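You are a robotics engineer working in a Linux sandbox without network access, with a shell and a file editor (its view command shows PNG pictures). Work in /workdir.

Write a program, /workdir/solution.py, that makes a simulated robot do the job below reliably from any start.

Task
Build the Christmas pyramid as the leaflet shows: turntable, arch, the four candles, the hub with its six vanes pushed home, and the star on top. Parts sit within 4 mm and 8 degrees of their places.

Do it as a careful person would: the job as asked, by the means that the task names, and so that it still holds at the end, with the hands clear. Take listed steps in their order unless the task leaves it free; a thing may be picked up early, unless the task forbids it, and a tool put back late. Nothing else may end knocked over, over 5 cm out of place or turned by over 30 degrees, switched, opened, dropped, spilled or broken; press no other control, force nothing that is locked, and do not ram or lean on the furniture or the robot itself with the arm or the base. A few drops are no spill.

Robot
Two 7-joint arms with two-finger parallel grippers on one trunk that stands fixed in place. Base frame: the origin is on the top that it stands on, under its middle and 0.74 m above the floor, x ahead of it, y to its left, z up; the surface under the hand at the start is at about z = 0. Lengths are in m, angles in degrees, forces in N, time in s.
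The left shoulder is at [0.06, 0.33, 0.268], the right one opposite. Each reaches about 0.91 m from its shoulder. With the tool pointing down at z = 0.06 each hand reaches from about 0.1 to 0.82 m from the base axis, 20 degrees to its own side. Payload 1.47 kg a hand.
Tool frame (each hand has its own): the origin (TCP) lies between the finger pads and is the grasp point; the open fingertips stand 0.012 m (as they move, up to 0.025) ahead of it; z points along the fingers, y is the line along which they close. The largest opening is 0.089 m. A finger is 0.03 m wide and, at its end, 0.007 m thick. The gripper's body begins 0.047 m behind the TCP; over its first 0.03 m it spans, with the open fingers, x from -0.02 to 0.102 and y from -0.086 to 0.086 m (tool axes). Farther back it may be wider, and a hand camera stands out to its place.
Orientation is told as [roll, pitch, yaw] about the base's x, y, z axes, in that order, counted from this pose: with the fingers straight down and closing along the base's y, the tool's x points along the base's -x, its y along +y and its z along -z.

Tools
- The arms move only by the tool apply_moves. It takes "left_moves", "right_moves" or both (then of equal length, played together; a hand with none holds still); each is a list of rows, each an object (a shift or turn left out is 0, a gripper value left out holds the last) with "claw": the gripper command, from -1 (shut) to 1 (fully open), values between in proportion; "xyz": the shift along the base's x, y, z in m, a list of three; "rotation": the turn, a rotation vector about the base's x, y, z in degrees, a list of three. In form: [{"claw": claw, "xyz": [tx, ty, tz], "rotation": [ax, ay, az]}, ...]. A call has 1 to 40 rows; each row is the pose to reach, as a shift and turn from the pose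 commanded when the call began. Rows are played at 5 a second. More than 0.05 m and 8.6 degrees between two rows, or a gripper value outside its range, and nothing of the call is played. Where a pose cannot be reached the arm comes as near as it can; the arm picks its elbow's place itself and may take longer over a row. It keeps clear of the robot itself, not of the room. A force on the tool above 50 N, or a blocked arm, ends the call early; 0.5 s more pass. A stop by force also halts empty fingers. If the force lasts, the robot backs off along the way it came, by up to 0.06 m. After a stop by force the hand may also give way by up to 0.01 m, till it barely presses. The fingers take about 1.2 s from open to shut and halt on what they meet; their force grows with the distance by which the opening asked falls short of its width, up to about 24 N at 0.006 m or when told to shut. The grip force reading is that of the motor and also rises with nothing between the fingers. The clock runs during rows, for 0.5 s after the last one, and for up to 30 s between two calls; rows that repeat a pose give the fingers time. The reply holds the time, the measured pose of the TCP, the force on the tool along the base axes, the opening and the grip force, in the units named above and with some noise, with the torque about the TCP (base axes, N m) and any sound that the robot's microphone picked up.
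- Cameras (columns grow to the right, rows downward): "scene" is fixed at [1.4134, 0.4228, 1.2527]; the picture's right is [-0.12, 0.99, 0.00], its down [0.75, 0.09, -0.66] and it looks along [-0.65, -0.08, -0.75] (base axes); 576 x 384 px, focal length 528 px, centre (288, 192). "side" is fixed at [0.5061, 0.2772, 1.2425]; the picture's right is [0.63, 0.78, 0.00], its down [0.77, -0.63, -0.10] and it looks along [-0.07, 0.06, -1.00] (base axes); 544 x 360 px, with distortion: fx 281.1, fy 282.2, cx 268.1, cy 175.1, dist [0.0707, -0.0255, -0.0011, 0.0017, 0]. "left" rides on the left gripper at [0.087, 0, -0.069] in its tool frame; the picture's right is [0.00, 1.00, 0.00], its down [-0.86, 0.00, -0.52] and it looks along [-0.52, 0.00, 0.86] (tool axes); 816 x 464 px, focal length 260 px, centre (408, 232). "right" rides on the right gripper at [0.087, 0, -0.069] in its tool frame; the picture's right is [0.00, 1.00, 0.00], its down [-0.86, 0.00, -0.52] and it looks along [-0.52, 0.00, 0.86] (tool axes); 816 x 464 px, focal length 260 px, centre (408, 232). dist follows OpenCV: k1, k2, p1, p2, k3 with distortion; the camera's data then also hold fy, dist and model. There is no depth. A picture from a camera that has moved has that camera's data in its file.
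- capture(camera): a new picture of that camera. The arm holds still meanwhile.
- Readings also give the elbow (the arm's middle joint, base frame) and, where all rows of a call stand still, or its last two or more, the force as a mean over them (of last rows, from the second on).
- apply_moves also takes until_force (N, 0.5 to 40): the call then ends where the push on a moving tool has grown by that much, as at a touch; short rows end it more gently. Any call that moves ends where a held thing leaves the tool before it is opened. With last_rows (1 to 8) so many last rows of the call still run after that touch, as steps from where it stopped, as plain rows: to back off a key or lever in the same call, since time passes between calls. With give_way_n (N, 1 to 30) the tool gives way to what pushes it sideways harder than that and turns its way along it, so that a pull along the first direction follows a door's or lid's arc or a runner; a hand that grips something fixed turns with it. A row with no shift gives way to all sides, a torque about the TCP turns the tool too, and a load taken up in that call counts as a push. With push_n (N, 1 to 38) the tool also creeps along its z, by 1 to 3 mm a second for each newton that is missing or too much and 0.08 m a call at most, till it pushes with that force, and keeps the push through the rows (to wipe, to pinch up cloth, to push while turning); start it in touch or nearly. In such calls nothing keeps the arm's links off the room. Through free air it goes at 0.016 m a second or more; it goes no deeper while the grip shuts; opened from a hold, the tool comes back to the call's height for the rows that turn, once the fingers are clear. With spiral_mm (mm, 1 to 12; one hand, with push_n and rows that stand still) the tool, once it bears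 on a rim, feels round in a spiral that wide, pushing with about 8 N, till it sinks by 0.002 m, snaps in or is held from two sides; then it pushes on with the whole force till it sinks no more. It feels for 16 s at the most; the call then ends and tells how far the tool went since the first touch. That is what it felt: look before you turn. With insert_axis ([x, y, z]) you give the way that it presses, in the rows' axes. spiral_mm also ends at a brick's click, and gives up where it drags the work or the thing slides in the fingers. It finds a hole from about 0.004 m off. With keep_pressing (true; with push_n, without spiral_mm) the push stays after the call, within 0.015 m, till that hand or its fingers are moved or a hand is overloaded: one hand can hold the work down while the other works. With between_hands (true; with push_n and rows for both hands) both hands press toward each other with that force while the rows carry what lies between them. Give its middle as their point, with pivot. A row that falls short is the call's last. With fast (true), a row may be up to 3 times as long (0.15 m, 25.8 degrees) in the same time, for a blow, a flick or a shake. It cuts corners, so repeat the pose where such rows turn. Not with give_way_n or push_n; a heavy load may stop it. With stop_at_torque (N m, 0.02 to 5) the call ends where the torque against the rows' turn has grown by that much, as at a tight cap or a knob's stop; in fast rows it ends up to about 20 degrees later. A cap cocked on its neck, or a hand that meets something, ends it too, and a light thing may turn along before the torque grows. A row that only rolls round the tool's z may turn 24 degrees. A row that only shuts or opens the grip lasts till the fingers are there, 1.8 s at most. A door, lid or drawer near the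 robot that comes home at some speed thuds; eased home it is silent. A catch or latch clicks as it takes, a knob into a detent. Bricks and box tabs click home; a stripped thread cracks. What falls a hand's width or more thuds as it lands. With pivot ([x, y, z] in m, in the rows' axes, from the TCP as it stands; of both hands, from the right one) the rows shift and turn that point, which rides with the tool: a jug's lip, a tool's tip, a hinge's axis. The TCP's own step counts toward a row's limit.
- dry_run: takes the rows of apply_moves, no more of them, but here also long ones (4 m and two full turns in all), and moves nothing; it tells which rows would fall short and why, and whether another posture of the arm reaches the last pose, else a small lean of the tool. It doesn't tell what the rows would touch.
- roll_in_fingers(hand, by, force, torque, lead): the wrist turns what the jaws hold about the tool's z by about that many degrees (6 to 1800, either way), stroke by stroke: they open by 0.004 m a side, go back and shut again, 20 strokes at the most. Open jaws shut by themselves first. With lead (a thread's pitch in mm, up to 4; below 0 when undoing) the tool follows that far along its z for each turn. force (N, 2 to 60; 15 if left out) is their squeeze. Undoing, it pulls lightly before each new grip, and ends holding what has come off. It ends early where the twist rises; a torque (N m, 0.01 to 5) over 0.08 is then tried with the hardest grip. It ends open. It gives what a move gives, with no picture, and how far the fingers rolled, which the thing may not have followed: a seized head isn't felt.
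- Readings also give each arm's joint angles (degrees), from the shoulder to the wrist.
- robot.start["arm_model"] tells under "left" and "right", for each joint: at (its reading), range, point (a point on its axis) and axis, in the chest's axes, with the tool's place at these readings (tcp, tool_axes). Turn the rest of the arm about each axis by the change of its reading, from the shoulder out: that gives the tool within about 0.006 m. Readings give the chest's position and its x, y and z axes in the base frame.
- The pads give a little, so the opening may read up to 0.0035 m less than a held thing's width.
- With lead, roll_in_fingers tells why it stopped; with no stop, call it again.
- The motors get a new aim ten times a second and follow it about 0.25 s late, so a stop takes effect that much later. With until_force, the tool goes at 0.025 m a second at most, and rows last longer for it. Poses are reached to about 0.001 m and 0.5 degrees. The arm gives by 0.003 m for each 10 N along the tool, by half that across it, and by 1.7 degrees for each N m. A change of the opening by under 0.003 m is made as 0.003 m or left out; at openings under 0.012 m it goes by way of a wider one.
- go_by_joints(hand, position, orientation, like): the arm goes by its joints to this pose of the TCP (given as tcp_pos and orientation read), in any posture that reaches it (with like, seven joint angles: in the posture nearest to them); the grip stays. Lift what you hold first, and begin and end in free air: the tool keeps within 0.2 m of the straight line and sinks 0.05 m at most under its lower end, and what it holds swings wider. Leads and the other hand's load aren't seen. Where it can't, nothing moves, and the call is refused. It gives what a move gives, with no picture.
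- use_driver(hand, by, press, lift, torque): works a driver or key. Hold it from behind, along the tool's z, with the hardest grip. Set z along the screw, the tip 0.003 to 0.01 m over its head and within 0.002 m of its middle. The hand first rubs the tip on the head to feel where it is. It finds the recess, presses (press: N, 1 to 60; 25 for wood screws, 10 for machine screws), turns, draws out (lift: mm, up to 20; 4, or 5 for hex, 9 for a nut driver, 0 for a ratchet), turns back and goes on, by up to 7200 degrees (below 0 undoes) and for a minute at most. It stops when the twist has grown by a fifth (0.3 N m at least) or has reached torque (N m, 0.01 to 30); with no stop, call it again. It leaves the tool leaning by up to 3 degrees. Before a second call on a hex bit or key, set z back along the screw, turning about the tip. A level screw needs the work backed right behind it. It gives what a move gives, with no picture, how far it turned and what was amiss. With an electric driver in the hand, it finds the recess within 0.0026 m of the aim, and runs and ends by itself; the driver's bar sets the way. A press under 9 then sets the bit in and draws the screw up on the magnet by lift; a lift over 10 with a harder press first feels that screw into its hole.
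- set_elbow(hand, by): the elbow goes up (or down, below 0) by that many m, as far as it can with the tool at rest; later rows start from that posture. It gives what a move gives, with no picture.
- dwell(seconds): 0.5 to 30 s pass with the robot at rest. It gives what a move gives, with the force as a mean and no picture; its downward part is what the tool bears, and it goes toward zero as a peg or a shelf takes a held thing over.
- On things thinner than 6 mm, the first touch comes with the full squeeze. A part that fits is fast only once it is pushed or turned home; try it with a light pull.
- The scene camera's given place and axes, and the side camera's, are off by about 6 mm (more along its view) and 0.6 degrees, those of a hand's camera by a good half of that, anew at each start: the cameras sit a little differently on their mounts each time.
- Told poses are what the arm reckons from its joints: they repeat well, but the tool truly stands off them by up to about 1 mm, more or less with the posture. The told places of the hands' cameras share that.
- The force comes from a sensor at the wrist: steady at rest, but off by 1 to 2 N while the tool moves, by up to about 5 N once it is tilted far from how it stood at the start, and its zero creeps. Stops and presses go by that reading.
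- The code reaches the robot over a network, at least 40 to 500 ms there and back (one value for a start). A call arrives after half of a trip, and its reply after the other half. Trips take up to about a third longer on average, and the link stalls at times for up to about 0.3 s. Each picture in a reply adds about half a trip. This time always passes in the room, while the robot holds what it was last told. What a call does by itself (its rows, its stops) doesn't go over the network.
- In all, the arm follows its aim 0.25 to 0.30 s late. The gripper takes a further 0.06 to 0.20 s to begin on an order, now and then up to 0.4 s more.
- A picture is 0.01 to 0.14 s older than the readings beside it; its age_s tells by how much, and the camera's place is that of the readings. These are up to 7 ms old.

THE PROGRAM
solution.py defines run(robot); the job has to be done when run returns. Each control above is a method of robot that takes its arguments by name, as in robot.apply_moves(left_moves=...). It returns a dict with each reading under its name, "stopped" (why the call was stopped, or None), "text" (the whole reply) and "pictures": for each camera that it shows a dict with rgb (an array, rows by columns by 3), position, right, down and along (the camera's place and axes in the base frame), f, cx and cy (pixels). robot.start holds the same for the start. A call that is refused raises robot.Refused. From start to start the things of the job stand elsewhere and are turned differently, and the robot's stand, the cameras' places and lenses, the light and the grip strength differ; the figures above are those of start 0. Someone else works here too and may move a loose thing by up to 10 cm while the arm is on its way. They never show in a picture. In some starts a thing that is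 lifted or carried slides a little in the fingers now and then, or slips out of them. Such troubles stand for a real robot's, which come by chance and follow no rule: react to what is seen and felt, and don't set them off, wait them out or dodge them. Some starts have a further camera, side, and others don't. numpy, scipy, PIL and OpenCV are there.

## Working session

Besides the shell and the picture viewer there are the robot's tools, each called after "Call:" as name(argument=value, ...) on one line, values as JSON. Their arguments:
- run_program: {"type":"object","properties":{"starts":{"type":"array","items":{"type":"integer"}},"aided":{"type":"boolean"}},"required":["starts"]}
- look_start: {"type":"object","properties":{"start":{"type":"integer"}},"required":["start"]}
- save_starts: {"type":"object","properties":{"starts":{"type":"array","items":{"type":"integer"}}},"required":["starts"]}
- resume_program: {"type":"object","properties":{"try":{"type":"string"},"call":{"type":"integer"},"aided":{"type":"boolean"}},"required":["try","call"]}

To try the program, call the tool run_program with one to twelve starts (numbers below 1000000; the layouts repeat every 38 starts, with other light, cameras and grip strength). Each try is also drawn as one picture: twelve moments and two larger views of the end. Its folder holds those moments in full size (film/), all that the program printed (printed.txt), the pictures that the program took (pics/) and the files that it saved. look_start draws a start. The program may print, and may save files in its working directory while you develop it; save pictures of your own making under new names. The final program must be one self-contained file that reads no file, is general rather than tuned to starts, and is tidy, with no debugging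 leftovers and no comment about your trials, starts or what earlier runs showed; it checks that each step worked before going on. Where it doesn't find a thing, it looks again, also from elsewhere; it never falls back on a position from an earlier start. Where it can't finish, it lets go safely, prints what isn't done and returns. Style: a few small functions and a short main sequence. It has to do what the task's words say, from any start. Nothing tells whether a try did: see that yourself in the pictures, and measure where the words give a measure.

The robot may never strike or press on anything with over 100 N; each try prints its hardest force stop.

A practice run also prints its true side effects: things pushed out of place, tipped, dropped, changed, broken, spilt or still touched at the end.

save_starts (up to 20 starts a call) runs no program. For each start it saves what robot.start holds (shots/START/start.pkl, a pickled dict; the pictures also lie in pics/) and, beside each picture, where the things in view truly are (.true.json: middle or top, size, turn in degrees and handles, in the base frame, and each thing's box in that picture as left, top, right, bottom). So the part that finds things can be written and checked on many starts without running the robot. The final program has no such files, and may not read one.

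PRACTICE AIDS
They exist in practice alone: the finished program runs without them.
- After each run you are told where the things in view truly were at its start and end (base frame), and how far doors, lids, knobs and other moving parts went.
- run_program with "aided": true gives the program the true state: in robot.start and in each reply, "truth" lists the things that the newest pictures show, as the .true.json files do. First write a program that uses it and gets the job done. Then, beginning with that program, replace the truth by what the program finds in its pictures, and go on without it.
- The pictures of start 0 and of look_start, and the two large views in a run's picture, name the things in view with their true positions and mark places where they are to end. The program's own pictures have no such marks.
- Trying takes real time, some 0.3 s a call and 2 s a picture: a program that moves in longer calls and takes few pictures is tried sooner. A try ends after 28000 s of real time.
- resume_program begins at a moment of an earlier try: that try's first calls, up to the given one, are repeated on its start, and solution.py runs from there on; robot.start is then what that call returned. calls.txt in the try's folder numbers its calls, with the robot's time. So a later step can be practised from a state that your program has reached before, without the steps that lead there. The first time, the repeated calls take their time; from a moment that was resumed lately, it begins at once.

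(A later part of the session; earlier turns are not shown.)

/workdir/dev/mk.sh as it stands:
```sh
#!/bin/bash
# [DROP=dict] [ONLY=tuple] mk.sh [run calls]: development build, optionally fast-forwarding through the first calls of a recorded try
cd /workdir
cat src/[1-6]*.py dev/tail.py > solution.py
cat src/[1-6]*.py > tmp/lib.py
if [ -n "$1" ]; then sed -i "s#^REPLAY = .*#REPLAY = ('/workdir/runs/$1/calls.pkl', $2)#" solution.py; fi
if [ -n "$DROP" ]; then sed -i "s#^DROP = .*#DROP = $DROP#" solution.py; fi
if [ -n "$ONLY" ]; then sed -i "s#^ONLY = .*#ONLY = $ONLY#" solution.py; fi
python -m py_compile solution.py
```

```bash
cd /workdir && cat src/5*.py
```

```text
# ---------------------------------------------------------------- knowing where the things are

SURVEY = {"left": [(450, 400, -10), (480, 340, -100), (330, 250, -170), (470, 330, -260)],
          "right": [(400, 40, 100), (300, -80, 140), (320, -30, -160)]}
TALLEST, NOWHERE = 270, -9999
SEEN = 0.3

# How far a fit may shift and turn a thing on the table, in its seat or in the fingers, and a camera.
FLAT, SLIDE, TUMBLE = (3, 3, 0.1, 0.01, 0.01, 3), (2, 2, 0.7, 0.2, 0.2, 2), (3, 3, 3, 4, 4, 4)
PLAY, SINK, SLIP = (0.4, 0.4, 0.4, 1.5, 1.5, 2), (0.4, 0.4, 3, 1.5, 1.5, 2), (1, 0.15, 0.7, 0.5, 2, 0.8)
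OWN_CAMERA, OTHER_CAMERA = (0.1, 0.1, 0.1, 0.05, 0.05, 0.05), (2, 2, 2, 0.3, 0.3, 0.3)


def settle(frame, candidates, score):
    """Gives the frame the best of the candidate poses; the score may also refine them."""
    scored = []
    for frame.local in candidates:
        scored.append((score(), len(scored), frame.local))
    frame.local = max(scored)[2]
    return max(scored)[0]


def flattened(spot):
    """Sets a spot flat on the table."""
    spot.local = shift(*spot.local[:2, 3]) @ turn(z=yaw_of(spot.local))
    return spot


def is_lost(thing):
    return thing.pose[2, 3] < NOWHERE / 2


def is_home(T):
    """Whether a part with this pose in its socket is all the way in."""
    return norm(T[:3, 3]) < 2.5 and tilt_of(T) < 6


class Cell:
    """The robot and the things around it. A thing's parent is its spot on the table, a socket or a grip."""

    def __init__(self, robot):
        loose = {shape: Frame(parent=Frame(shift(z=NOWHERE)), shape=shape) for shape in LOOKS}
        self.homes, self.seats = (
            {shape: [Frame(place, loose[holder]) for place in places] for shape, (holder, places) in sockets.items()}
            for sockets in (HOMES, SEATS))
        housed = [Frame(parent=home, shape=shape) for shape, homes in self.homes.items() for home in homes]
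        self.things, self.base = [Frame(shape=TRUNK), *loose.values(), *housed], loose[BASE]
        self.robot, self.attempts = robot, Counter()
        self.hands = self.left, self.right = Hand(self, "left", -35), Hand(self, "right", -10)

    def riders(self, frame):
        return [thing for thing in self.things if thing.rides_on(frame)]

    def carrier(self, part):
        return next((hand for hand in self.hands if hand.held is part), None)

    def open_to(self, part, sockets):
        """The socket that the part is halfway into, or else the empty ones."""
        return [s for s in sockets if part.rides_on(s)] or [s for s in sockets if not self.riders(s)]

    def sockets_for(self, part):
        sockets = self.homes.get(part.shape, []) + self.seats[part.shape]
        return [socket for socket in sockets if self.riders(socket) in ([], self.riders(part))]

    def to_do(self, shape):
        return [part for part in self.things if part.shape is shape and part.parent not in self.seats[shape]]

    @property
    def loose(self):
        """The things that stand on the table by themselves."""
        return [thing for thing in self.things[1:] if len(thing.chain) == 2]

    @property
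    def unknown_height(self):
        """The things that are lost may stand anywhere up to this height."""
        return min(TALLEST, max(is_lost(thing) * (2 * thing.shape.radius + LOW) for thing in self.things))

    def lose(self, thing):
        """Takes the thing out of the scene till it is found again, and notes only where to look first."""
        thing.parent, thing.local = Frame(shift(*thing.pose[:2, 3], NOWHERE)), np.eye(4)

    def distance(self, points, carrier=None):
        """Each point's distance from the table, the walls and all things but those that the carrier has."""
        gaps = np.minimum(points[:, 2], (points @ WALLS[:, :3].T + WALLS[:, 3]).min(1))
        for thing in self.things:
            if not thing.rides_on(carrier):
                local = apply(inv(thing.pose), points)
                near = norm(local - thing.shape.centre, axis=1) < thing.shape.radius + 90
                gaps[near] = np.minimum(gaps[near], thing.shape.distance(local[near]))
        return gaps

    def survey(self):
        """Looks over the table from above, calibrates the cameras and finds the things."""
        views = []
        for hand in self.hands:
            views += hand.calibrate([hand.look(), *self.views_from((hand, *place) for place in SURVEY[hand.name])])
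        self.table = table_outline(views)
        for thing in self.loose:
            self.search(thing, views, upright=True)

    def views_from(self, places):
        """Views from those of the places that can be reached high above all things."""
        for hand, x, y, yaw in places:
            with contextlib.suppress(NoWay):
                hand.other.park()
                hand.go(shift(x, y, TALLEST + 50) @ turn(z=yaw) @ DOWN, margin=25, width=OPEN)
                hand.jaws(OPEN)
                yield hand.look()

    def views_around(self, thing):
        """Views of the thing's last known place from all sides, and then of the whole table."""
        site = thing.pose[:2, 3]
        way = {hand: site - hand.linkage.points[0, :2] for hand in self.hands if not hand.held}
        hands = sorted(way, key=lambda hand: norm(way[hand]))
        yaws = lambda hand: bearing_of(way[hand]) + np.arange(45, 360, 90)
        near = [(hand, *(site - 60 * turn(z=yaw)[:2, 0]), yaw) for hand in hands for yaw in yaws(hand)]
        far = [(hand, x, y, yaw + flip) for flip in (0, 180) for hand in hands for x, y, yaw in SURVEY[hand.name]]
        return self.views_from(near + far)

    def standing(self, thing, views, scene):
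        """Puts the thing, with all that it carries, where it may stand on the table."""
        group, shape, spot = self.riders(thing), thing.shape, Frame()
        step, period = np.clip(shape.radius / 30, 2, 6), LOOKS[shape][0]
        match = lambda: scan(views, group, self.things, spot, (2 * step, 2 * step, 0, 0, 0, period / 24), 0.75 * step)
        for thing.local in [shift(z=height) for height in ((0, 12) if shape in KINDS else (0,))]:
            thing.parent = spot = Frame()
            if places := guesses(views, scene, self.table, shape, thing.local):
                settle(spot, places, match)
                scan(views, group, self.things, spot, (shape.radius / 2, 0, 0, 0, 0, 0))
                fit(views, group, self.things, {spot: FLAT})
                turned = [spot.local @ turn(z=yaw) for yaw in range(0, 360, period)]
                settle(spot, turned, lambda: support(views, group, self.things))
                yield

    def socketed(self, part, views):
        """Puts the part in each socket that it may be in."""
        group, kind = self.riders(part), KINDS[part.shape]
        spins = [shift(z=kind.depth / 2) @ turn(z=spin) for spin in range(0, 360, kind.seat_turn)]
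        spans = 0, 0, kind.depth / 2, 0, 0, kind.seat_turn % 180 / 2
        for part.parent in self.sockets_for(part):
            settle(part, spins, lambda: scan(views, group, self.things, part, spans))
            scan(views, group, self.things, part, (0, 0, kind.depth, 6, 4, 0), 2)
            fit(views, group, self.things, {part: PLAY})
            if not is_home(part.local):
                part.attach(Frame(parent=part.parent))
            yield

    def lying(self, part, views):
        """Puts the part in each place where it may have fallen, and flat on what is below if that fits as well."""
        group, sockets = self.riders(part), self.sockets_for(part)
        room = lambda T: self.distance(apply(T, part.shape.points), part)
        for guess in fallen_guesses(views, self.table, part.shape):
            part.parent = spot = Frame(shift(*apply(guess, [part.shape.centre])[0]))
            part.local = inv(spot.pose) @ guess
            fit(views, group, self.things, {spot: TUMBLE})
            best, askew = evidence(views, group, self.things).sum(), part.pose
            flats = [shift(z=height) @ rested(askew, part.shape) for height in LEVELS]
            part.local = inv(flattened(spot).pose) @ max(flats, key=lambda T: room(T).min() > -2)
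            scan(views, group, self.things, spot, (12, 12, 0, 0, 0, 4))
            fit(views, group, self.things, {spot: FLAT})
            if evidence(views, group, self.things).sum() < 0.9 * best:
                part.local = inv(spot.pose) @ askew
            part.attach(next((socket for socket in sockets if is_home(inv(socket.pose) @ part.pose)), spot))
            if room(part.pose).min() < 5 and np.median(room(part.pose)) > -1:
                yield

    def align(self, views):
        """Makes the views agree with one another on the things that are known."""
        known = [thing for thing in self.loose if not is_lost(thing)]
        for view in views:
            view.camera.local = view.tool @ view.mount
        freedom = {view.camera: OTHER_CAMERA for view in views} | {flattened(thing.parent): FLAT for thing in known}
        fit(views, [rider for thing in known for rider in self.riders(thing)], self.things, freedom)

    def find(self, thing, views, upright):
        """Places a lost thing where the views show it best. Tells if they do."""
        self.align(views)
        scene, found = [other for other in self.things if not is_lost(other)], [(0, 0, thing.parent, thing.local)]
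        placings = self.standing(thing, views, scene) if thing.shape in LOOKS else ()
        needed = SEEN
        if thing.shape in KINDS and not upright:
            views = [unexplained(view, scene, self.table, thing.shape) for view in views]
            needed += 0.6 / len(views)
            placings = itertools.chain(placings, self.socketed(thing, views), self.lying(thing, views))
        for _ in placings:
            scores = evidence(views, self.riders(thing), self.things)
            print('      maybe', apply(thing.pose, [thing.shape.centre])[0], round(tilt_of(thing.pose)), len(scores), round(scores.mean(), 2)) if not upright and scores.mean() > .15 else 0  # DEV
            found.append((scores.sum() - needed * max(len(scores), 40), len(found), thing.parent, thing.local))
        merit, _, thing.parent, thing.local = max(found)
        print('find', NAMES[thing.shape], thing.pose[:3, 3], round(yaw_of(thing.pose), 1), round(merit), len(views))  # DEV
        if not upright: report(self, views, [thing])  # DEV
        return merit > 0

    def search(self, thing, views=(), upright=False):
        """Finds a lost thing in the views, or in more of them from elsewhere. Returns the views."""
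        views, more = list(views), self.views_around(thing)
        while not (views and self.find(thing, views, upright)):
            if not (fresh := list(itertools.islice(more, 4))):
                raise Hopeless(f"the {NAMES[thing.shape]} is not to be seen")
            views += fresh
        return views

    def watch(self, hand, goal):
        """Brings the other hand's camera to the side of the held part, clear of its way to the goal."""
        foot, other = hand.held.pose[:3, 3], hand.other
        beside = [hand.posture, hand.linkage.inverse(goal, hand.posture)[0][0]]
        options = []
        for heading, dip in itertools.product(yaw_of(hand.tool.pose @ turn(z=90)) + np.arange(0, 360, 30), (20, 40)):
            tool = looking(foot, 290, heading, dip)
            eye = (tool @ CAMERA)[:3, 3]
            hidden = any(thing.hides(eye, foot[None]) for thing in self.things if thing is not hand.held)
            cost, posture = other.plan([tool], beside=beside)
            askew = abs(unit(foot - eye) @ np.cross(hand.tool.pose[:3, 1], UP))
            options.append((cost + 150 * hidden + 150 * askew + dip, len(options), posture))
        for cost, _, posture in sorted(options)[:3]:
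            print('   watch', round(min(cost, 9999)), _)  # DEV
            with contextlib.suppress(NoWay):
                return np.isinf(cost) or other.travel(posture)

    def track(self, views, things, freedom, searches):
        """Fits the things to the views; each of the searches, {frame: spans}, is kept if it fits better."""
        fit(views, things, self.things, freedom)
        for frame, spans in searches.items():
            moved = [thing for thing in things if thing.rides_on(frame)]
            before, kept = evidence(views, moved, self.things).sum(), [each.local for each in freedom]
            scan(views, moved, self.things, frame, spans)
            fit(views, things, self.things, freedom)
            if evidence(views, moved, self.things).sum() < 1.08 * before + 4:
                for each, local in zip(freedom, kept):
                    each.local = local

    def check(self, hands, thing, also=(), freedom=(), searches=()):
        """Looks at a thing and at what it stands on, and corrects their poses. Returns the views."""
        views = [hand.look() for hand in hands]
        *carried, root = thing.stack
        spot, on_table = root.parent, root in self.loose
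        if on_table:
            flattened(spot)
        freedom = {spot: SLIDE if on_table else OTHER_CAMERA[:3] + PLAY[3:], **dict.fromkeys(carried, PLAY),
                   **dict(zip((view.camera for view in views), (OWN_CAMERA, OTHER_CAMERA))), **dict(freedom)}
        things = list(dict.fromkeys([*thing.stack, *self.riders(thing), *also]))
        self.track(views, things, freedom, {spot: (6, 6, 0, 0, 0, 4), **dict(searches)})
        report(self, views, [*thing.stack, *also])  # DEV
        for each in (root, thing):
            if support(views, [each], self.things) < 0.7 * SEEN:
                raise Missing(each)
        return views

    def glance(self, views, things):
        """Notices if one of the things, though in plain view, is not there."""
        for thing in things:
            if len(evidence(views, [thing], self.things)) > 80:
                kept = thing.local
                scan(views, [thing], self.things, thing, (4, 4, 0, 0, 0, 0))
                shown, thing.local = support(views, [thing], self.things), kept
                print('      glance', NAMES[thing.shape], round(shown, 2)) if shown < .4 else 0  # DEV
                if shown < SEEN / 2:
                    raise Missing(thing)
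```

```bash
cd /workdir && cat src/6*.py; cat dev/tail.py; cat dev/st.sh dev/sum.sh
```

```text
# ---------------------------------------------------------------- handling the parts

PITCHES = range(0, 121, 10)
NUDGES = [(0, 0), (0, 0), (0.9, 0), (-0.9, 0), (0, 0.9), (0, -0.9), (1.8, 0), (-1.8, 0), (0, 1.8), (0, -1.8)]

# pad: where the fingers hold, in the tool's frame; tool: the tool in the part's frame;
# shallow: from 0, with the middle of the pads, to 1, with their very tips.
Grasp = namedtuple("Grasp", "grip pad tool shallow")


def grasp_of(grip, yaw, pitch=0, shallow=0, corner=0):
    pad = shift(12 * shallow * corner, 0, 10 + shallow * (tip_ahead(grip.width) - 11.2))
    return Grasp(grip, pad, shift(*grip.at) @ turn(z=yaw) @ turn(y=pitch) @ DOWN @ inv(pad), shallow)


def free_grasps(cell, part, grip, pitch):
    """From each side, the deepest grasp that keeps the gripper clear of what lies round the part."""
    balls = gripper_balls(grip.opening)
    for yaw, leaning in itertools.product(grip.yaws, {pitch, -pitch}):
        for shallow, corner in [(0, 0), *itertools.product((0.4, 0.7, 0.85, 1), (0, -1, 1))]:
            grasp = grasp_of(grip, yaw, leaning, shallow, corner)
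            if (cell.distance(apply(level(part.pose) @ grasp.tool, balls[:, :3]), part) > balls[:, 3] + 0.5).all():
                yield grasp
                break


def facing(frame):
    """The bearing of the frame's z axis."""
    return bearing_of(frame.pose[:, 2])


def raised(place, height):
    """The pose of a part at that place once it is drawn so far out of its socket, or off the table."""
    return level(place.pose) @ shift(z=height) if place.holder else shift(z=height) @ level(place.pose)


def pick_run(part, grasp):
    return [raised(part, height) @ grasp.tool for height in (60, 30, 3 * grasp.shallow)]


def place_run(place, shape, tool):
    return raised(place, KINDS[shape].depth + 25) @ tool, place.pose @ tool, place.pose @ tool @ shift(z=-45)


def seatings(seats, shape):
    return [Frame(turn(z=spin), seat) for seat in seats for spin in range(0, 360, KINDS[shape].seat_turn)]


def choose(cell, part, places, hands):
    """The hand and the grasp that serve best to take the part and to bring it to one of the places, if any do."""
    options, known = [(np.inf, 0, None, None, None)], {}

    def cost(hand, grip, run, margin=0):
        key = hand, grip, (np.round(run[1], 2) + 0).tobytes()
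        if key not in known:
            known[key] = hand.plan(run, margin, width=grip.opening, beside=hand.other.waiting)[0]
        return known[key]

    grips = KINDS[part.shape].grips
    for awkward, spare, pitch in sorted((p + 45 * i, i, p) for i in range(len(grips)) for p in PITCHES):
        for hand, grasp in itertools.product(hands, free_grasps(cell, part, grips[spare], pitch)):
            attempt = part, hand, grasp.tool.tobytes()
            total = awkward + 150 * grasp.shallow + 8 * abs(grasp.pad[0, 3]) + 30 * cell.attempts[attempt] ** 2
            if (total := total + cost(hand, grasp.grip, pick_run(part, grasp))) < min(options)[0]:
                total += min(cost(hand, grasp.grip, place_run(place, part.shape, grasp.tool), 4) for place in places)
                options.append((total, len(options), attempt, hand, grasp))
        if min(options)[0] < 150:
            break
    _, _, attempt, hand, grasp = min(options)
    print('choose', NAMES[part.shape].replace(' ', ''), hand.name, round(min(options)[0]), 'pitch', round(tilt_of(grasp.tool @ DOWN)), 'grip', grips.index(grasp.grip), 'pad', grasp.pad[[0, 2], 3], len(known)) if hand else print('nothing suits')  # DEV
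    cell.attempts[attempt] += 1
    return hand, grasp


def take(hand, part, grasp):
    """Shuts the fingers on the part, which from then on rides with the tool."""
    hand.jaws(0)
    if abs(hand.width - grasp.grip.width) > 2.5 + 2 * grasp.shallow:
        hand.jaws(grasp.grip.opening)
        hand.move(shift(z=40) @ hand.tool.pose)
        raise Missing(part, "did not come between the fingers")
    hand.held, hand.opening = part, grasp.grip.opening
    hand.origin, hand.grip.local = Frame(part.local, part.parent), grasp.pad
    part.attach(hand.grip)


def let_go(hand, onto, retreat=45):
    part, hand.held, hand.anchored = hand.held, None, None
    part.attach(onto)
    hand.jaws(hand.opening)
    hand.move(hand.tool.pose @ shift(z=-retreat))


def pick(cell, hand, part, grasp):
    """Approaches the part by sight, grips it and lifts it."""
    holder, tool = part.holder, lambda height: raised(part, height) @ grasp.tool
    play, lean = ({part: (0.1, 0.1, 0.1, 2, 1, 0)}, {part: (0, 0, 0, 6, 4, 0)}) if holder else ({}, {})
    hand.other.park()
    hand.jaws(grasp.grip.opening)
    hand.go(*pick_run(part, grasp))
    cell.glance(cell.check([hand], part, freedom=play, searches=lean), cell.loose)
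    hand.move(tool(25))
    cell.check([hand], part, freedom=play, searches=lean)
    hand.move(tool(-3 * grasp.shallow), step=2.5 - 1.5 * grasp.shallow, force=5 - 2 * grasp.shallow)
    if norm((tool(0) - hand.tool.pose)[:3, 3]) > 3 + 2 * grasp.shallow:
        hand.move(tool(40))
        raise Trouble(f"the hand did not get to the {NAMES[part.shape]}")
    unloaded = hand.load
    take(hand, part, grasp)
    askew = part.local @ grasp.tool @ grasp.pad
    part.local = pose(askew[:3, 3] * (1, 0, 1), turn_of(askew) * (0, 1, 0)) @ inv(grasp.tool @ grasp.pad)
    if hand.move(raised(hand.origin, KINDS[part.shape].depth + 25), force=10) or holder and hand.load > unloaded + 1:
        raise Trouble(f"the {NAMES[part.shape]} sticks where it is")


def carry(hand, places):
    """Brings the held part to above the handiest of the places, and returns that."""
    run = lambda place: place_run(place, hand.held.shape, inv(hand.held.pose) @ hand.tool.pose)
    hand.other.park()
    best = min(places, key=lambda place: hand.plan(run(place), width=hand.opening)[0])
    hand.go(*run(best), width=hand.opening)
    return best


def insert(cell, hand, seat):
    """Lines the held part up with its seat by sight and feels it in."""
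    part, kind = hand.held, KINDS[hand.held.shape]
    offset = lambda: (inv(seat.pose) @ part.pose)[:3, 3]
    hover = kind.depth + 5
    for nudge in NUDGES:
        for _ in range(3):
            cell.check([hand, hand.other], seat.holder, [part], {hand.grip: SLIP}, {hand.grip: (8, 0, 18, 0, 12, 0)})
            off = norm(offset() - (0, 0, hover))
            print('   off', offset(), turn_of(inv(seat.pose) @ part.pose), 'slip', hand.grip.local[:3, 3], turn_of(hand.grip.local))  # DEV
            hand.move(seat.pose @ shift(*nudge, hover))
            if off < 3:
                break
        for force in (kind.push, 1.7 * kind.push):
            hand.move(seat.pose @ shift(*nudge, -force / 2), step=1, force=force)
            print('   height', offset())  # DEV
            if not 2.2 < offset()[2] < kind.depth - 0.5:
                break
        hover = min(offset()[2], kind.depth) + 5
        if offset()[2] < 4 or hand.move(seat.pose @ shift(*nudge, hover), step=3):
            return
    raise Trouble(f"the {NAMES[part.shape]} does not go in")


def release(cell, hand, seat):
    """Lets go of the part, backs away and looks whether it sits in its seat."""
    part = hand.held
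    let_go(hand, seat)
    part.local = np.eye(4)
    cell.check([hand, hand.other], part, freedom={part: SINK}, searches={part: (0, 0, 20, 0, 0, 0)})
    print('   seated', part.local[:3, 3], turn_of(part.local))  # DEV
    if not is_home(part.local):
        raise Missing(part)


def set_down(hand, places):
    """Lowers the held part at one of the places till it meets something, and lets go."""
    place = carry(hand, places)
    hand.move(raised(place, -12), step=1.5, force=4)
    let_go(hand, place.parent)


def put_back(hand):
    if hand.anchored:
        let_go(hand, hand.origin.parent)
    else:
        set_down(hand, [hand.origin])


def clearings(cell, part):
    """Places in the open for the part as it lies, where the left hand can lean over it from its top."""
    lying = turn(z=-facing(part)) @ pose(turn=turn_of(part.pose)) @ shift(*-part.shape.centre)
    lying[2, 3] += 8 - apply(lying, part.shape.points)[:, 2].min()
    room, options = part.shape.radius + 25, []
    for x, y in itertools.product(*(np.arange(c.min(), c.max(), 40) for c in cell.table.T)):
        around = np.vstack([ring(r, 10, x, y) for r in (room / 2, room)])
        if inset(cell.table, (x, y)) > room and cell.distance(around, part).min() > 9:
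            for spot in (shift(x, y) @ turn(z=heading) for heading in range(0, 360, 45)):
                leaning = [spot @ shift(50, 0, z) @ turn(y=50) @ DOWN for z in (90, 45)]
                cost, _ = cell.left.plan(leaning, width=60, beside=cell.right.waiting)
                options.append((cost, len(options), Frame(lying, Frame(spot))))
    return [place for _, _, place in sorted(options)[:10]]


def drag(cell, part):
    """Presses shut fingers on a part that lies too close to something, and draws it away."""
    points, options = apply(part.pose, part.shape.points), []
    room = lambda places: cell.distance(places, part).sum() - 1e4 * (inset(cell.table, places).min() < 15)
    footprint = points * (1, 1, 0) + (0, 0, 9)
    way = shift(*max(ring(30, 0), key=lambda way: sum(room(footprint + share * way) for share in (0.2, 1, 1.5))))
    middle = min(part.shape.inner, key=lambda point: norm(point - part.shape.inner.mean(0)))
    spot = lambda: shift(*apply(part.pose, [middle])[0, :2], points[:, 2].max() + 5)
    for hand, yaw, pitch in itertools.product(cell.hands, ANY, (0, 20)):
        tool = turn(z=yaw) @ turn(y=pitch) @ DOWN @ shift(z=-tip_ahead(0))
        run = shift(z=50) @ spot() @ tool, spot() @ tool, way @ spot() @ tool
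        options.append((hand.plan(run, width=0, beside=hand.other.parked)[0] + pitch, len(options), hand, tool, run))
    _, _, hand, tool, run = min(options)
    hand.other.park()
    hand.jaws(0)
    hand.go(*run)
    cell.check([hand], part)
    hand.move(spot() @ tool)
    if hand.move(shift(z=-points[:, 2].max() - 8) @ spot() @ tool, step=1, force=3):
        hand.move(way @ hand.tool.pose, step=3, force=3, pressing=True)
    hand.move(shift(z=50) @ hand.tool.pose, force=10)


def lay_out(cell, part):
    """Moves a part that can't be brought to its seat from where it is."""
    places = clearings(cell, part)
    free_hub(cell)
    hand, grasp = choose(cell, part, places, cell.hands) if places else (None, None)
    if hand:
        pick(cell, hand, part, grasp)
        set_down(hand, places)
    elif part in cell.loose:
        drag(cell, part)
    raise Missing(part, "could not be taken from where it was")


def install(cell, part, seats, hands):
    """Brings the part into one of the seats."""
    print('=====', NAMES[part.shape])  # DEV
    cell.attempts[part] += 1
    places = seatings(cell.open_to(part, seats), part.shape)
    if not (hand := cell.carrier(part)):
        hand, grasp = choose(cell, part, places, hands)
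        pick(cell, hand, part, grasp) if hand else lay_out(cell, part)
    place = carry(hand, places)
    seat = place.parent
    seat.local = seat.local @ place.local
    if not hand.other.anchored:
        cell.watch(hand, seat.pose @ inv(part.pose) @ hand.tool.pose)
    insert(cell, hand, seat)
    release(cell, hand, seat)


# ---------------------------------------------------------------- the vanes

# How far the hand on the hub is turned from the slot, to leave room for a vane that is gripped so.
Stance = namedtuple("Stance", "aside grip pitches")
FOR_RACKED, FOR_FALLEN = Stance(150, KINDS[VANE].grips[0], (0, 20, -20)), Stance(210, KINDS[VANE].grips[1], (65, -65))
HUB_GRASP = grasp_of(KINDS[HUB].grips[0], 0)


def hub_hold(hub, yaw):
    """The tool pose that holds the hub by its top edge."""
    return shift(*hub.pose[:3, 3]) @ turn(z=yaw) @ shift(z=43) @ DOWN


def choose_bearing(cell, slot, stance):
    """The side from which the left hand gets at the slot best while the right one holds the hub."""
    hub, (aside, grip, pitches) = slot.holder, stance
    kept, costs = hub.local, {}
    for bearing in range(-15, 91, 5):
        hub.local = hub.local @ turn(z=bearing - facing(slot))
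        holds = [hub_hold(hub, bearing + aside - stroke) for stroke in (0, 30, 60)]
        holding, posture = cell.right.plan(holds, width=HUB_GRASP.grip.opening, beside=cell.left.parked)
        pushing = lambda tool: cell.left.plan(place_run(slot, VANE, tool), width=grip.opening, beside=posture)[0]
        costs[bearing] = holding + min(pushing(grasp_of(grip, yaw, pitch).tool) + 4 * abs(pitch)
                                       for yaw in grip.yaws for pitch in pitches)
    hub.local = kept
    print({b: round(min(c, 9999)) for b, c in costs.items() if b % 15 == 0})  # DEV
    return min(costs, key=costs.get)


def turn_hub(cell, slot, bearing, stance):
    """The right hand takes a new hold of the hub and turns it by up to one slot toward the bearing."""
    hand, hub = cell.right, slot.holder
    lead = 60 * max(0, (lag(slot, bearing) - 10) // 60)
    hold = lambda: hub_hold(hub, facing(slot) + lead + stance.aside)
    if hand.anchored:
        let_go(hand, hand.origin.parent, retreat=22)
        hand.move(shift(z=22) @ hold())
    else:
        hand.jaws(HUB_GRASP.grip.opening)
        hand.go(shift(z=30) @ hold(), hold(), hub_hold(hub, bearing + stance.aside))
    cell.check([hand], hub, freedom={hub: (2, 2, 1, 1.5, 1.5, 3)}, searches={hub: (4, 4, 0, 0, 0, 30)})
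    hand.move(shift(z=12) @ hold())
    hand.move(hold(), step=1.5, force=4)
    take(hand, hub, HUB_GRASP)
    hand.anchored = stance
    hand.move(level(hub.pose) @ turn(z=bearing - facing(slot) - lead))


def lag(slot, bearing):
    """How far the hub has yet to turn for the slot to face the bearing."""
    return (bearing + 10 - facing(slot)) % 360 - 10


def offer_slot(cell, slots, stance):
    """The right hand turns one of the slots to the left hand, and keeps hold of the hub."""
    cell.left.park()
    if cell.right.anchored is stance:
        bearing = yaw_of(cell.right.tool.pose @ DOWN) - stance.aside
    else:
        free_hub(cell)
        bearing = choose_bearing(cell, slots[0], stance)
    slot = min(slots, key=lambda slot: lag(slot, bearing))
    for _ in SLOTS:
        turn_hub(cell, slot, bearing, stance)
        if lag(slot, bearing) < 10:
            return slot
    raise Trouble("the hub does not turn")


def free_hub(cell):
    if cell.right.anchored:
        put_back(cell.right)


def fit_vane(cell, vane):
    """The left hand pushes the vane into the hub while the right one holds that."""
    fallen = vane in cell.loose and tilt_of(vane.pose) > 30
    fallen |= cell.left.held is vane and cell.left.opening == FOR_FALLEN.grip.opening
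    slot = offer_slot(cell, cell.open_to(vane, cell.seats[VANE]), FOR_FALLEN if fallen else FOR_RACKED)
    install(cell, vane, [slot], [cell.left])


# ---------------------------------------------------------------- the job

MISHAPS = 16  # so many are made good before the robot gives up


def build(cell):
    """Takes those steps of the leaflet that are still to be taken, and looks the pyramid over."""
    for shape, seats in cell.seats.items():
        while parts := cell.to_do(shape):
            part = min(parts, key=lambda part: (not cell.carrier(part), is_lost(part), cell.attempts[part] // 2))
            if is_lost(part):
                raise Missing(part, "is still missing")
            if shape is VANE:
                fit_vane(cell, part)
            else:
                install(cell, part, seats, cell.hands)
        free_hub(cell)
    cell.glance(list(itertools.islice(cell.views_around(cell.base), 3)), cell.riders(cell.base))


def recover(cell):
    """Finds what has been lost. If nothing has, what a hand could not get on with is put back."""
    lost = any(map(is_lost, cell.things))
    for hand in cell.hands:
        if hand.anchored or hand.held and not lost:
            put_back(hand)
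    for thing in filter(is_lost, cell.things):
        try:
            cell.glance(cell.search(thing), cell.loose)
        except Hopeless:
            may_hide_among_its_like = thing.shape in HOMES and not all(map(is_lost, cell.to_do(thing.shape)))
            if not may_hide_among_its_like:
                raise


def persevere(cell):
    for _ in range(MISHAPS):
        try:
            recover(cell)
            return build(cell)
        except Trouble as trouble:
            print(f"Trying again, as {trouble}.")
            if isinstance(trouble, Missing):
                cell.lose(trouble.thing)
    raise Hopeless("too many things went wrong")


def give_up(cell, reason):
    """Sets down what the hands hold, where it came from or else right below, and tells what is left."""
    for hand in cell.hands:
        with contextlib.suppress(Trouble):
            if hand.held:
                put_back(hand)
        with contextlib.suppress(Trouble):
            if hand.held:
                hand.move(shift(z=-hand.tool.pose[2, 3]) @ hand.held.pose, step=8, force=3)
                let_go(hand, Frame())
    left = ", ".join(NAMES[part.shape] for shape in SEATS for part in cell.to_do(shape))
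    print(f"Not done, as {reason}. Not in place: {left or 'nothing that was seen'}.")


def run(robot):
    cell = Cell(robot)
    try:
        cell.survey()
        persevere(cell)
        print("The pyramid is built.")
    except (Hopeless, robot.Refused) as reason:
        give_up(cell, reason)
    for hand in cell.hands:
        with contextlib.suppress(Trouble):
            hand.park()


# ======== development tail: records every call; can replay the first calls of an earlier try
import re, pickle, time, sys, contextlib, traceback, os
class Recorder:
    def __init__(s, robot, replay=None, upto=0):
        s.robot, s.Refused, s.log, s.t0 = robot, getattr(robot, 'Refused', Exception), [], time.time()
        s.file = open('calls.pkl', 'wb') if robot is not None else None
        s.old = []
        if replay:
            with open(replay, 'rb') as f:
                try:
                    while True: s.old.append(pickle.load(f))
                except EOFError: pass
        s.start = s.old.pop(0) if replay else robot.start
        s.upto, s.n, s.truth = upto, 0, s.start.get('truth', [])
        s.save(s.start)
    def save(s, x):
        if s.file: pickle.dump(x, s.file); s.file.flush()
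    def __getattr__(s, name):
        def call(**kw):
            t = time.time()
            if s.n < s.upto:
                was, okw, rep = s.old.pop(0)
                if was != name: raise SystemExit(f'replay differs at {s.n}: {was} / {name}')
            elif s.robot is None: raise SystemExit('end of replay')
            else:
                try: rep = getattr(s.robot, name)(**kw)
                except s.Refused as e: rep = str(e)
            s.save((name, kw, rep))
            if isinstance(rep, str):
                print('   REFUSED', name, rep); raise s.Refused(rep)
            s.n += 1; s.truth = rep.get('truth', s.truth)
            h = kw.get('hand') or kw.get('camera') or ('left' if 'left_moves' in kw else 'right')
            head = f'   [{s.n} {time.time() - s.t0:.0f}s/{time.time() - t:.1f}] {name[:7]} {h}'
            if name == 'capture': print(head)
            else:
                extra = [l for l in rep['text'].split('\n') if not l.startswith(('left_', 'right_', 'time_s', 'chest', 'left joints', 'right joints'))]
                print(head, f"t={rep['time_s']}", (np.array(rep[h + '_tcp_pos']) * 1000).round(1), rep[h + '_orientation'], 'F', rep[h + '_force'], 'w', round(rep[h + '_width'] * 1000, 1),
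                      np.round(rep[h + '_joint angles']).astype(int) if name[0] == 'g' else '', re.sub('(hardest press|force stops|stops so far)[^|]*', '', ' | '.join(extra))[:160])
            return rep
        return call
def report(cell, views, things):
    out = []
    for t in things:
        near = [np.array(x['centre']) * 1000 for x in cell.robot.truth if x['name'].endswith(NAMES[t.shape])]
        c = apply(t.pose, [t.shape.centre])[0]
        e = min((c - n for n in near), key=norm).round(1) if near else ''
        out.append(f"{NAMES[t.shape]} {support(views, [t], cell.things):.2f} {t.pose[:3, 3].round(1)} y{yaw_of(t.pose):.1f} t{tilt_of(t.pose):.1f} e{e}")
    print('   see', ' | '.join(out))
    if os.environ.get('DRAW', '1') == '1':
        ims = []
        for v in views:
            im = cv2.resize(np.asarray(v.picture['rgb']), None, fx=2, fy=2, interpolation=cv2.INTER_CUBIC)
            for _, t, p, n in outlines([v], things, cell.things):
                for q in (v.project(apply(t.pose, p)) + .5) * 2 - .5:
                    cv2.circle(im, (int(q[0] * 16), int(q[1] * 16)), 8, (0, 255, 255), -1, cv2.LINE_AA, 4)
            ims.append(im)
        cv2.imwrite(f'fit_{cell.robot.n:03d}.jpg', np.vstack(ims)[..., ::-1], [cv2.IMWRITE_JPEG_QUALITY, 85])
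DROP = {}
ONLY = ()
plain_carry, dropped = carry, []
def carry(hand, places):
    cell = hand.cell; part = hand.held; name = NAMES[part.shape]
    if sum(p.shape is part.shape for p in dropped) < DROP.get(name, 0) and part not in dropped:
        dropped.append(part)
        rng = np.random.default_rng(int(abs(cell.robot.start['pictures']['left']['rgb'].sum())) + len(dropped))
        def travel(goal):
            del hand.travel
            stops = [hand.posture, *hand.route(goal, [])]
            ends = np.cumsum([np.abs(b - a).max() for a, b in zip(stops, stops[1:])]); at = max(0, rng.uniform(-.25, .35)) * ends[-1]
            i = np.searchsorted(ends, at); share = (ends[i] - at) / np.abs(stops[i + 1] - stops[i]).max()
            for p in [*stops[1:i + 1], share * stops[i] + (1 - share) * stops[i + 1]] if at else (): hand.travel(p)
            print('DROP', name, part.pose[:3, 3])
            cell.robot.apply_moves(**{hand.name + '_moves': [{'claw': 2 * (hand.width + 14) / OPEN - 1}]}); hand.command('apply_moves', **{hand.name + '_moves': [{'claw': -1}]})
            hand.travel(goal)
        hand.travel = travel
    return plain_carry(hand, places)
if DROP: MISHAPS = 30
plain_to_do = Cell.to_do
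Cell.to_do = lambda cell, shape: [p for p in plain_to_do(cell, shape) if not ONLY or NAMES[shape] in ONLY and cell.attempts[p] < 7]
np.set_printoptions(precision=2, suppress=True, linewidth=200)
REPLAY = (None, 0)
plain_run = run
def run(robot):
    global DROP, ONLY
    if DROP == 'mixed':
        start = Recorder(None, *REPLAY).start if REPLAY[0] else robot.start
        if int(start['left_joint angles'][0] * 10) % 2: DROP, ONLY = {'vane': 4}, tuple(NAMES.values())
        else: DROP, ONLY = dict(turntable=1, arch=1, candle=2, hub=1, star=1), ('turntable', 'arch', 'candle', 'hub', 'star')
    with open('log.txt', 'w', buffering=1) as f, contextlib.redirect_stdout(f):
        try: plain_run(Recorder(robot, *REPLAY))
        except Exception: traceback.print_exc(file=f)
#!/bin/bash
# st.sh run: the story of a try without the routine lines
grep -vE "^   \[|^   see|^      maybe|^   watch|^   off|^\{" /workdir/runs/$1/log.txt | tail -n +9 | cut -c1-${2:-130} | uniq | awk '{ if (!($0 in seen) || $0 ~ /^(=====|DROP)/ && prev !~ /^Trying again, as no grasp/) print; seen[$0]=1; prev=$0 }'
#!/bin/bash
# sum.sh NNN: short account of each try of that run
cd /workdir
for d in runs/$1_*; do
OMP_NUM_THREADS=1 python dev/ev.py $(basename $d) | cut -c1-150 | grep -v "${2:-XXX}" | head -12
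grep -E "^(=====|Trying|Not done|The pyr|DROP|   height|   REF|[A-Za-z<>_.]*(Error|Trouble))" $d/log.txt | sed -E 's/^   height \[ *[^ ]+ +[^ ]+ +([^ ]+) *\]/\1/; s/^===== (..).*/|\1/; s/^   REFUSED.*/REF/; s/^Trying again, as the /!/; s/ is not where it was/ gone/; s/([0-9])\.([0-9])[0-9]/\1.\2/g' | tr '\n' ' ' | cut -c1-1100; echo
grep 'leant' $d/log.txt | cut -c1-200 | head -3
done
```

```bash
cd /workdir && DROP="'mixed'" dev/mk.sh && grep -n "^DROP\|^ONLY\|^REPLAY" solution.py
```

```text
1630:DROP = 'mixed'
1631:ONLY = ()
1653:REPLAY = (None, 0)
```

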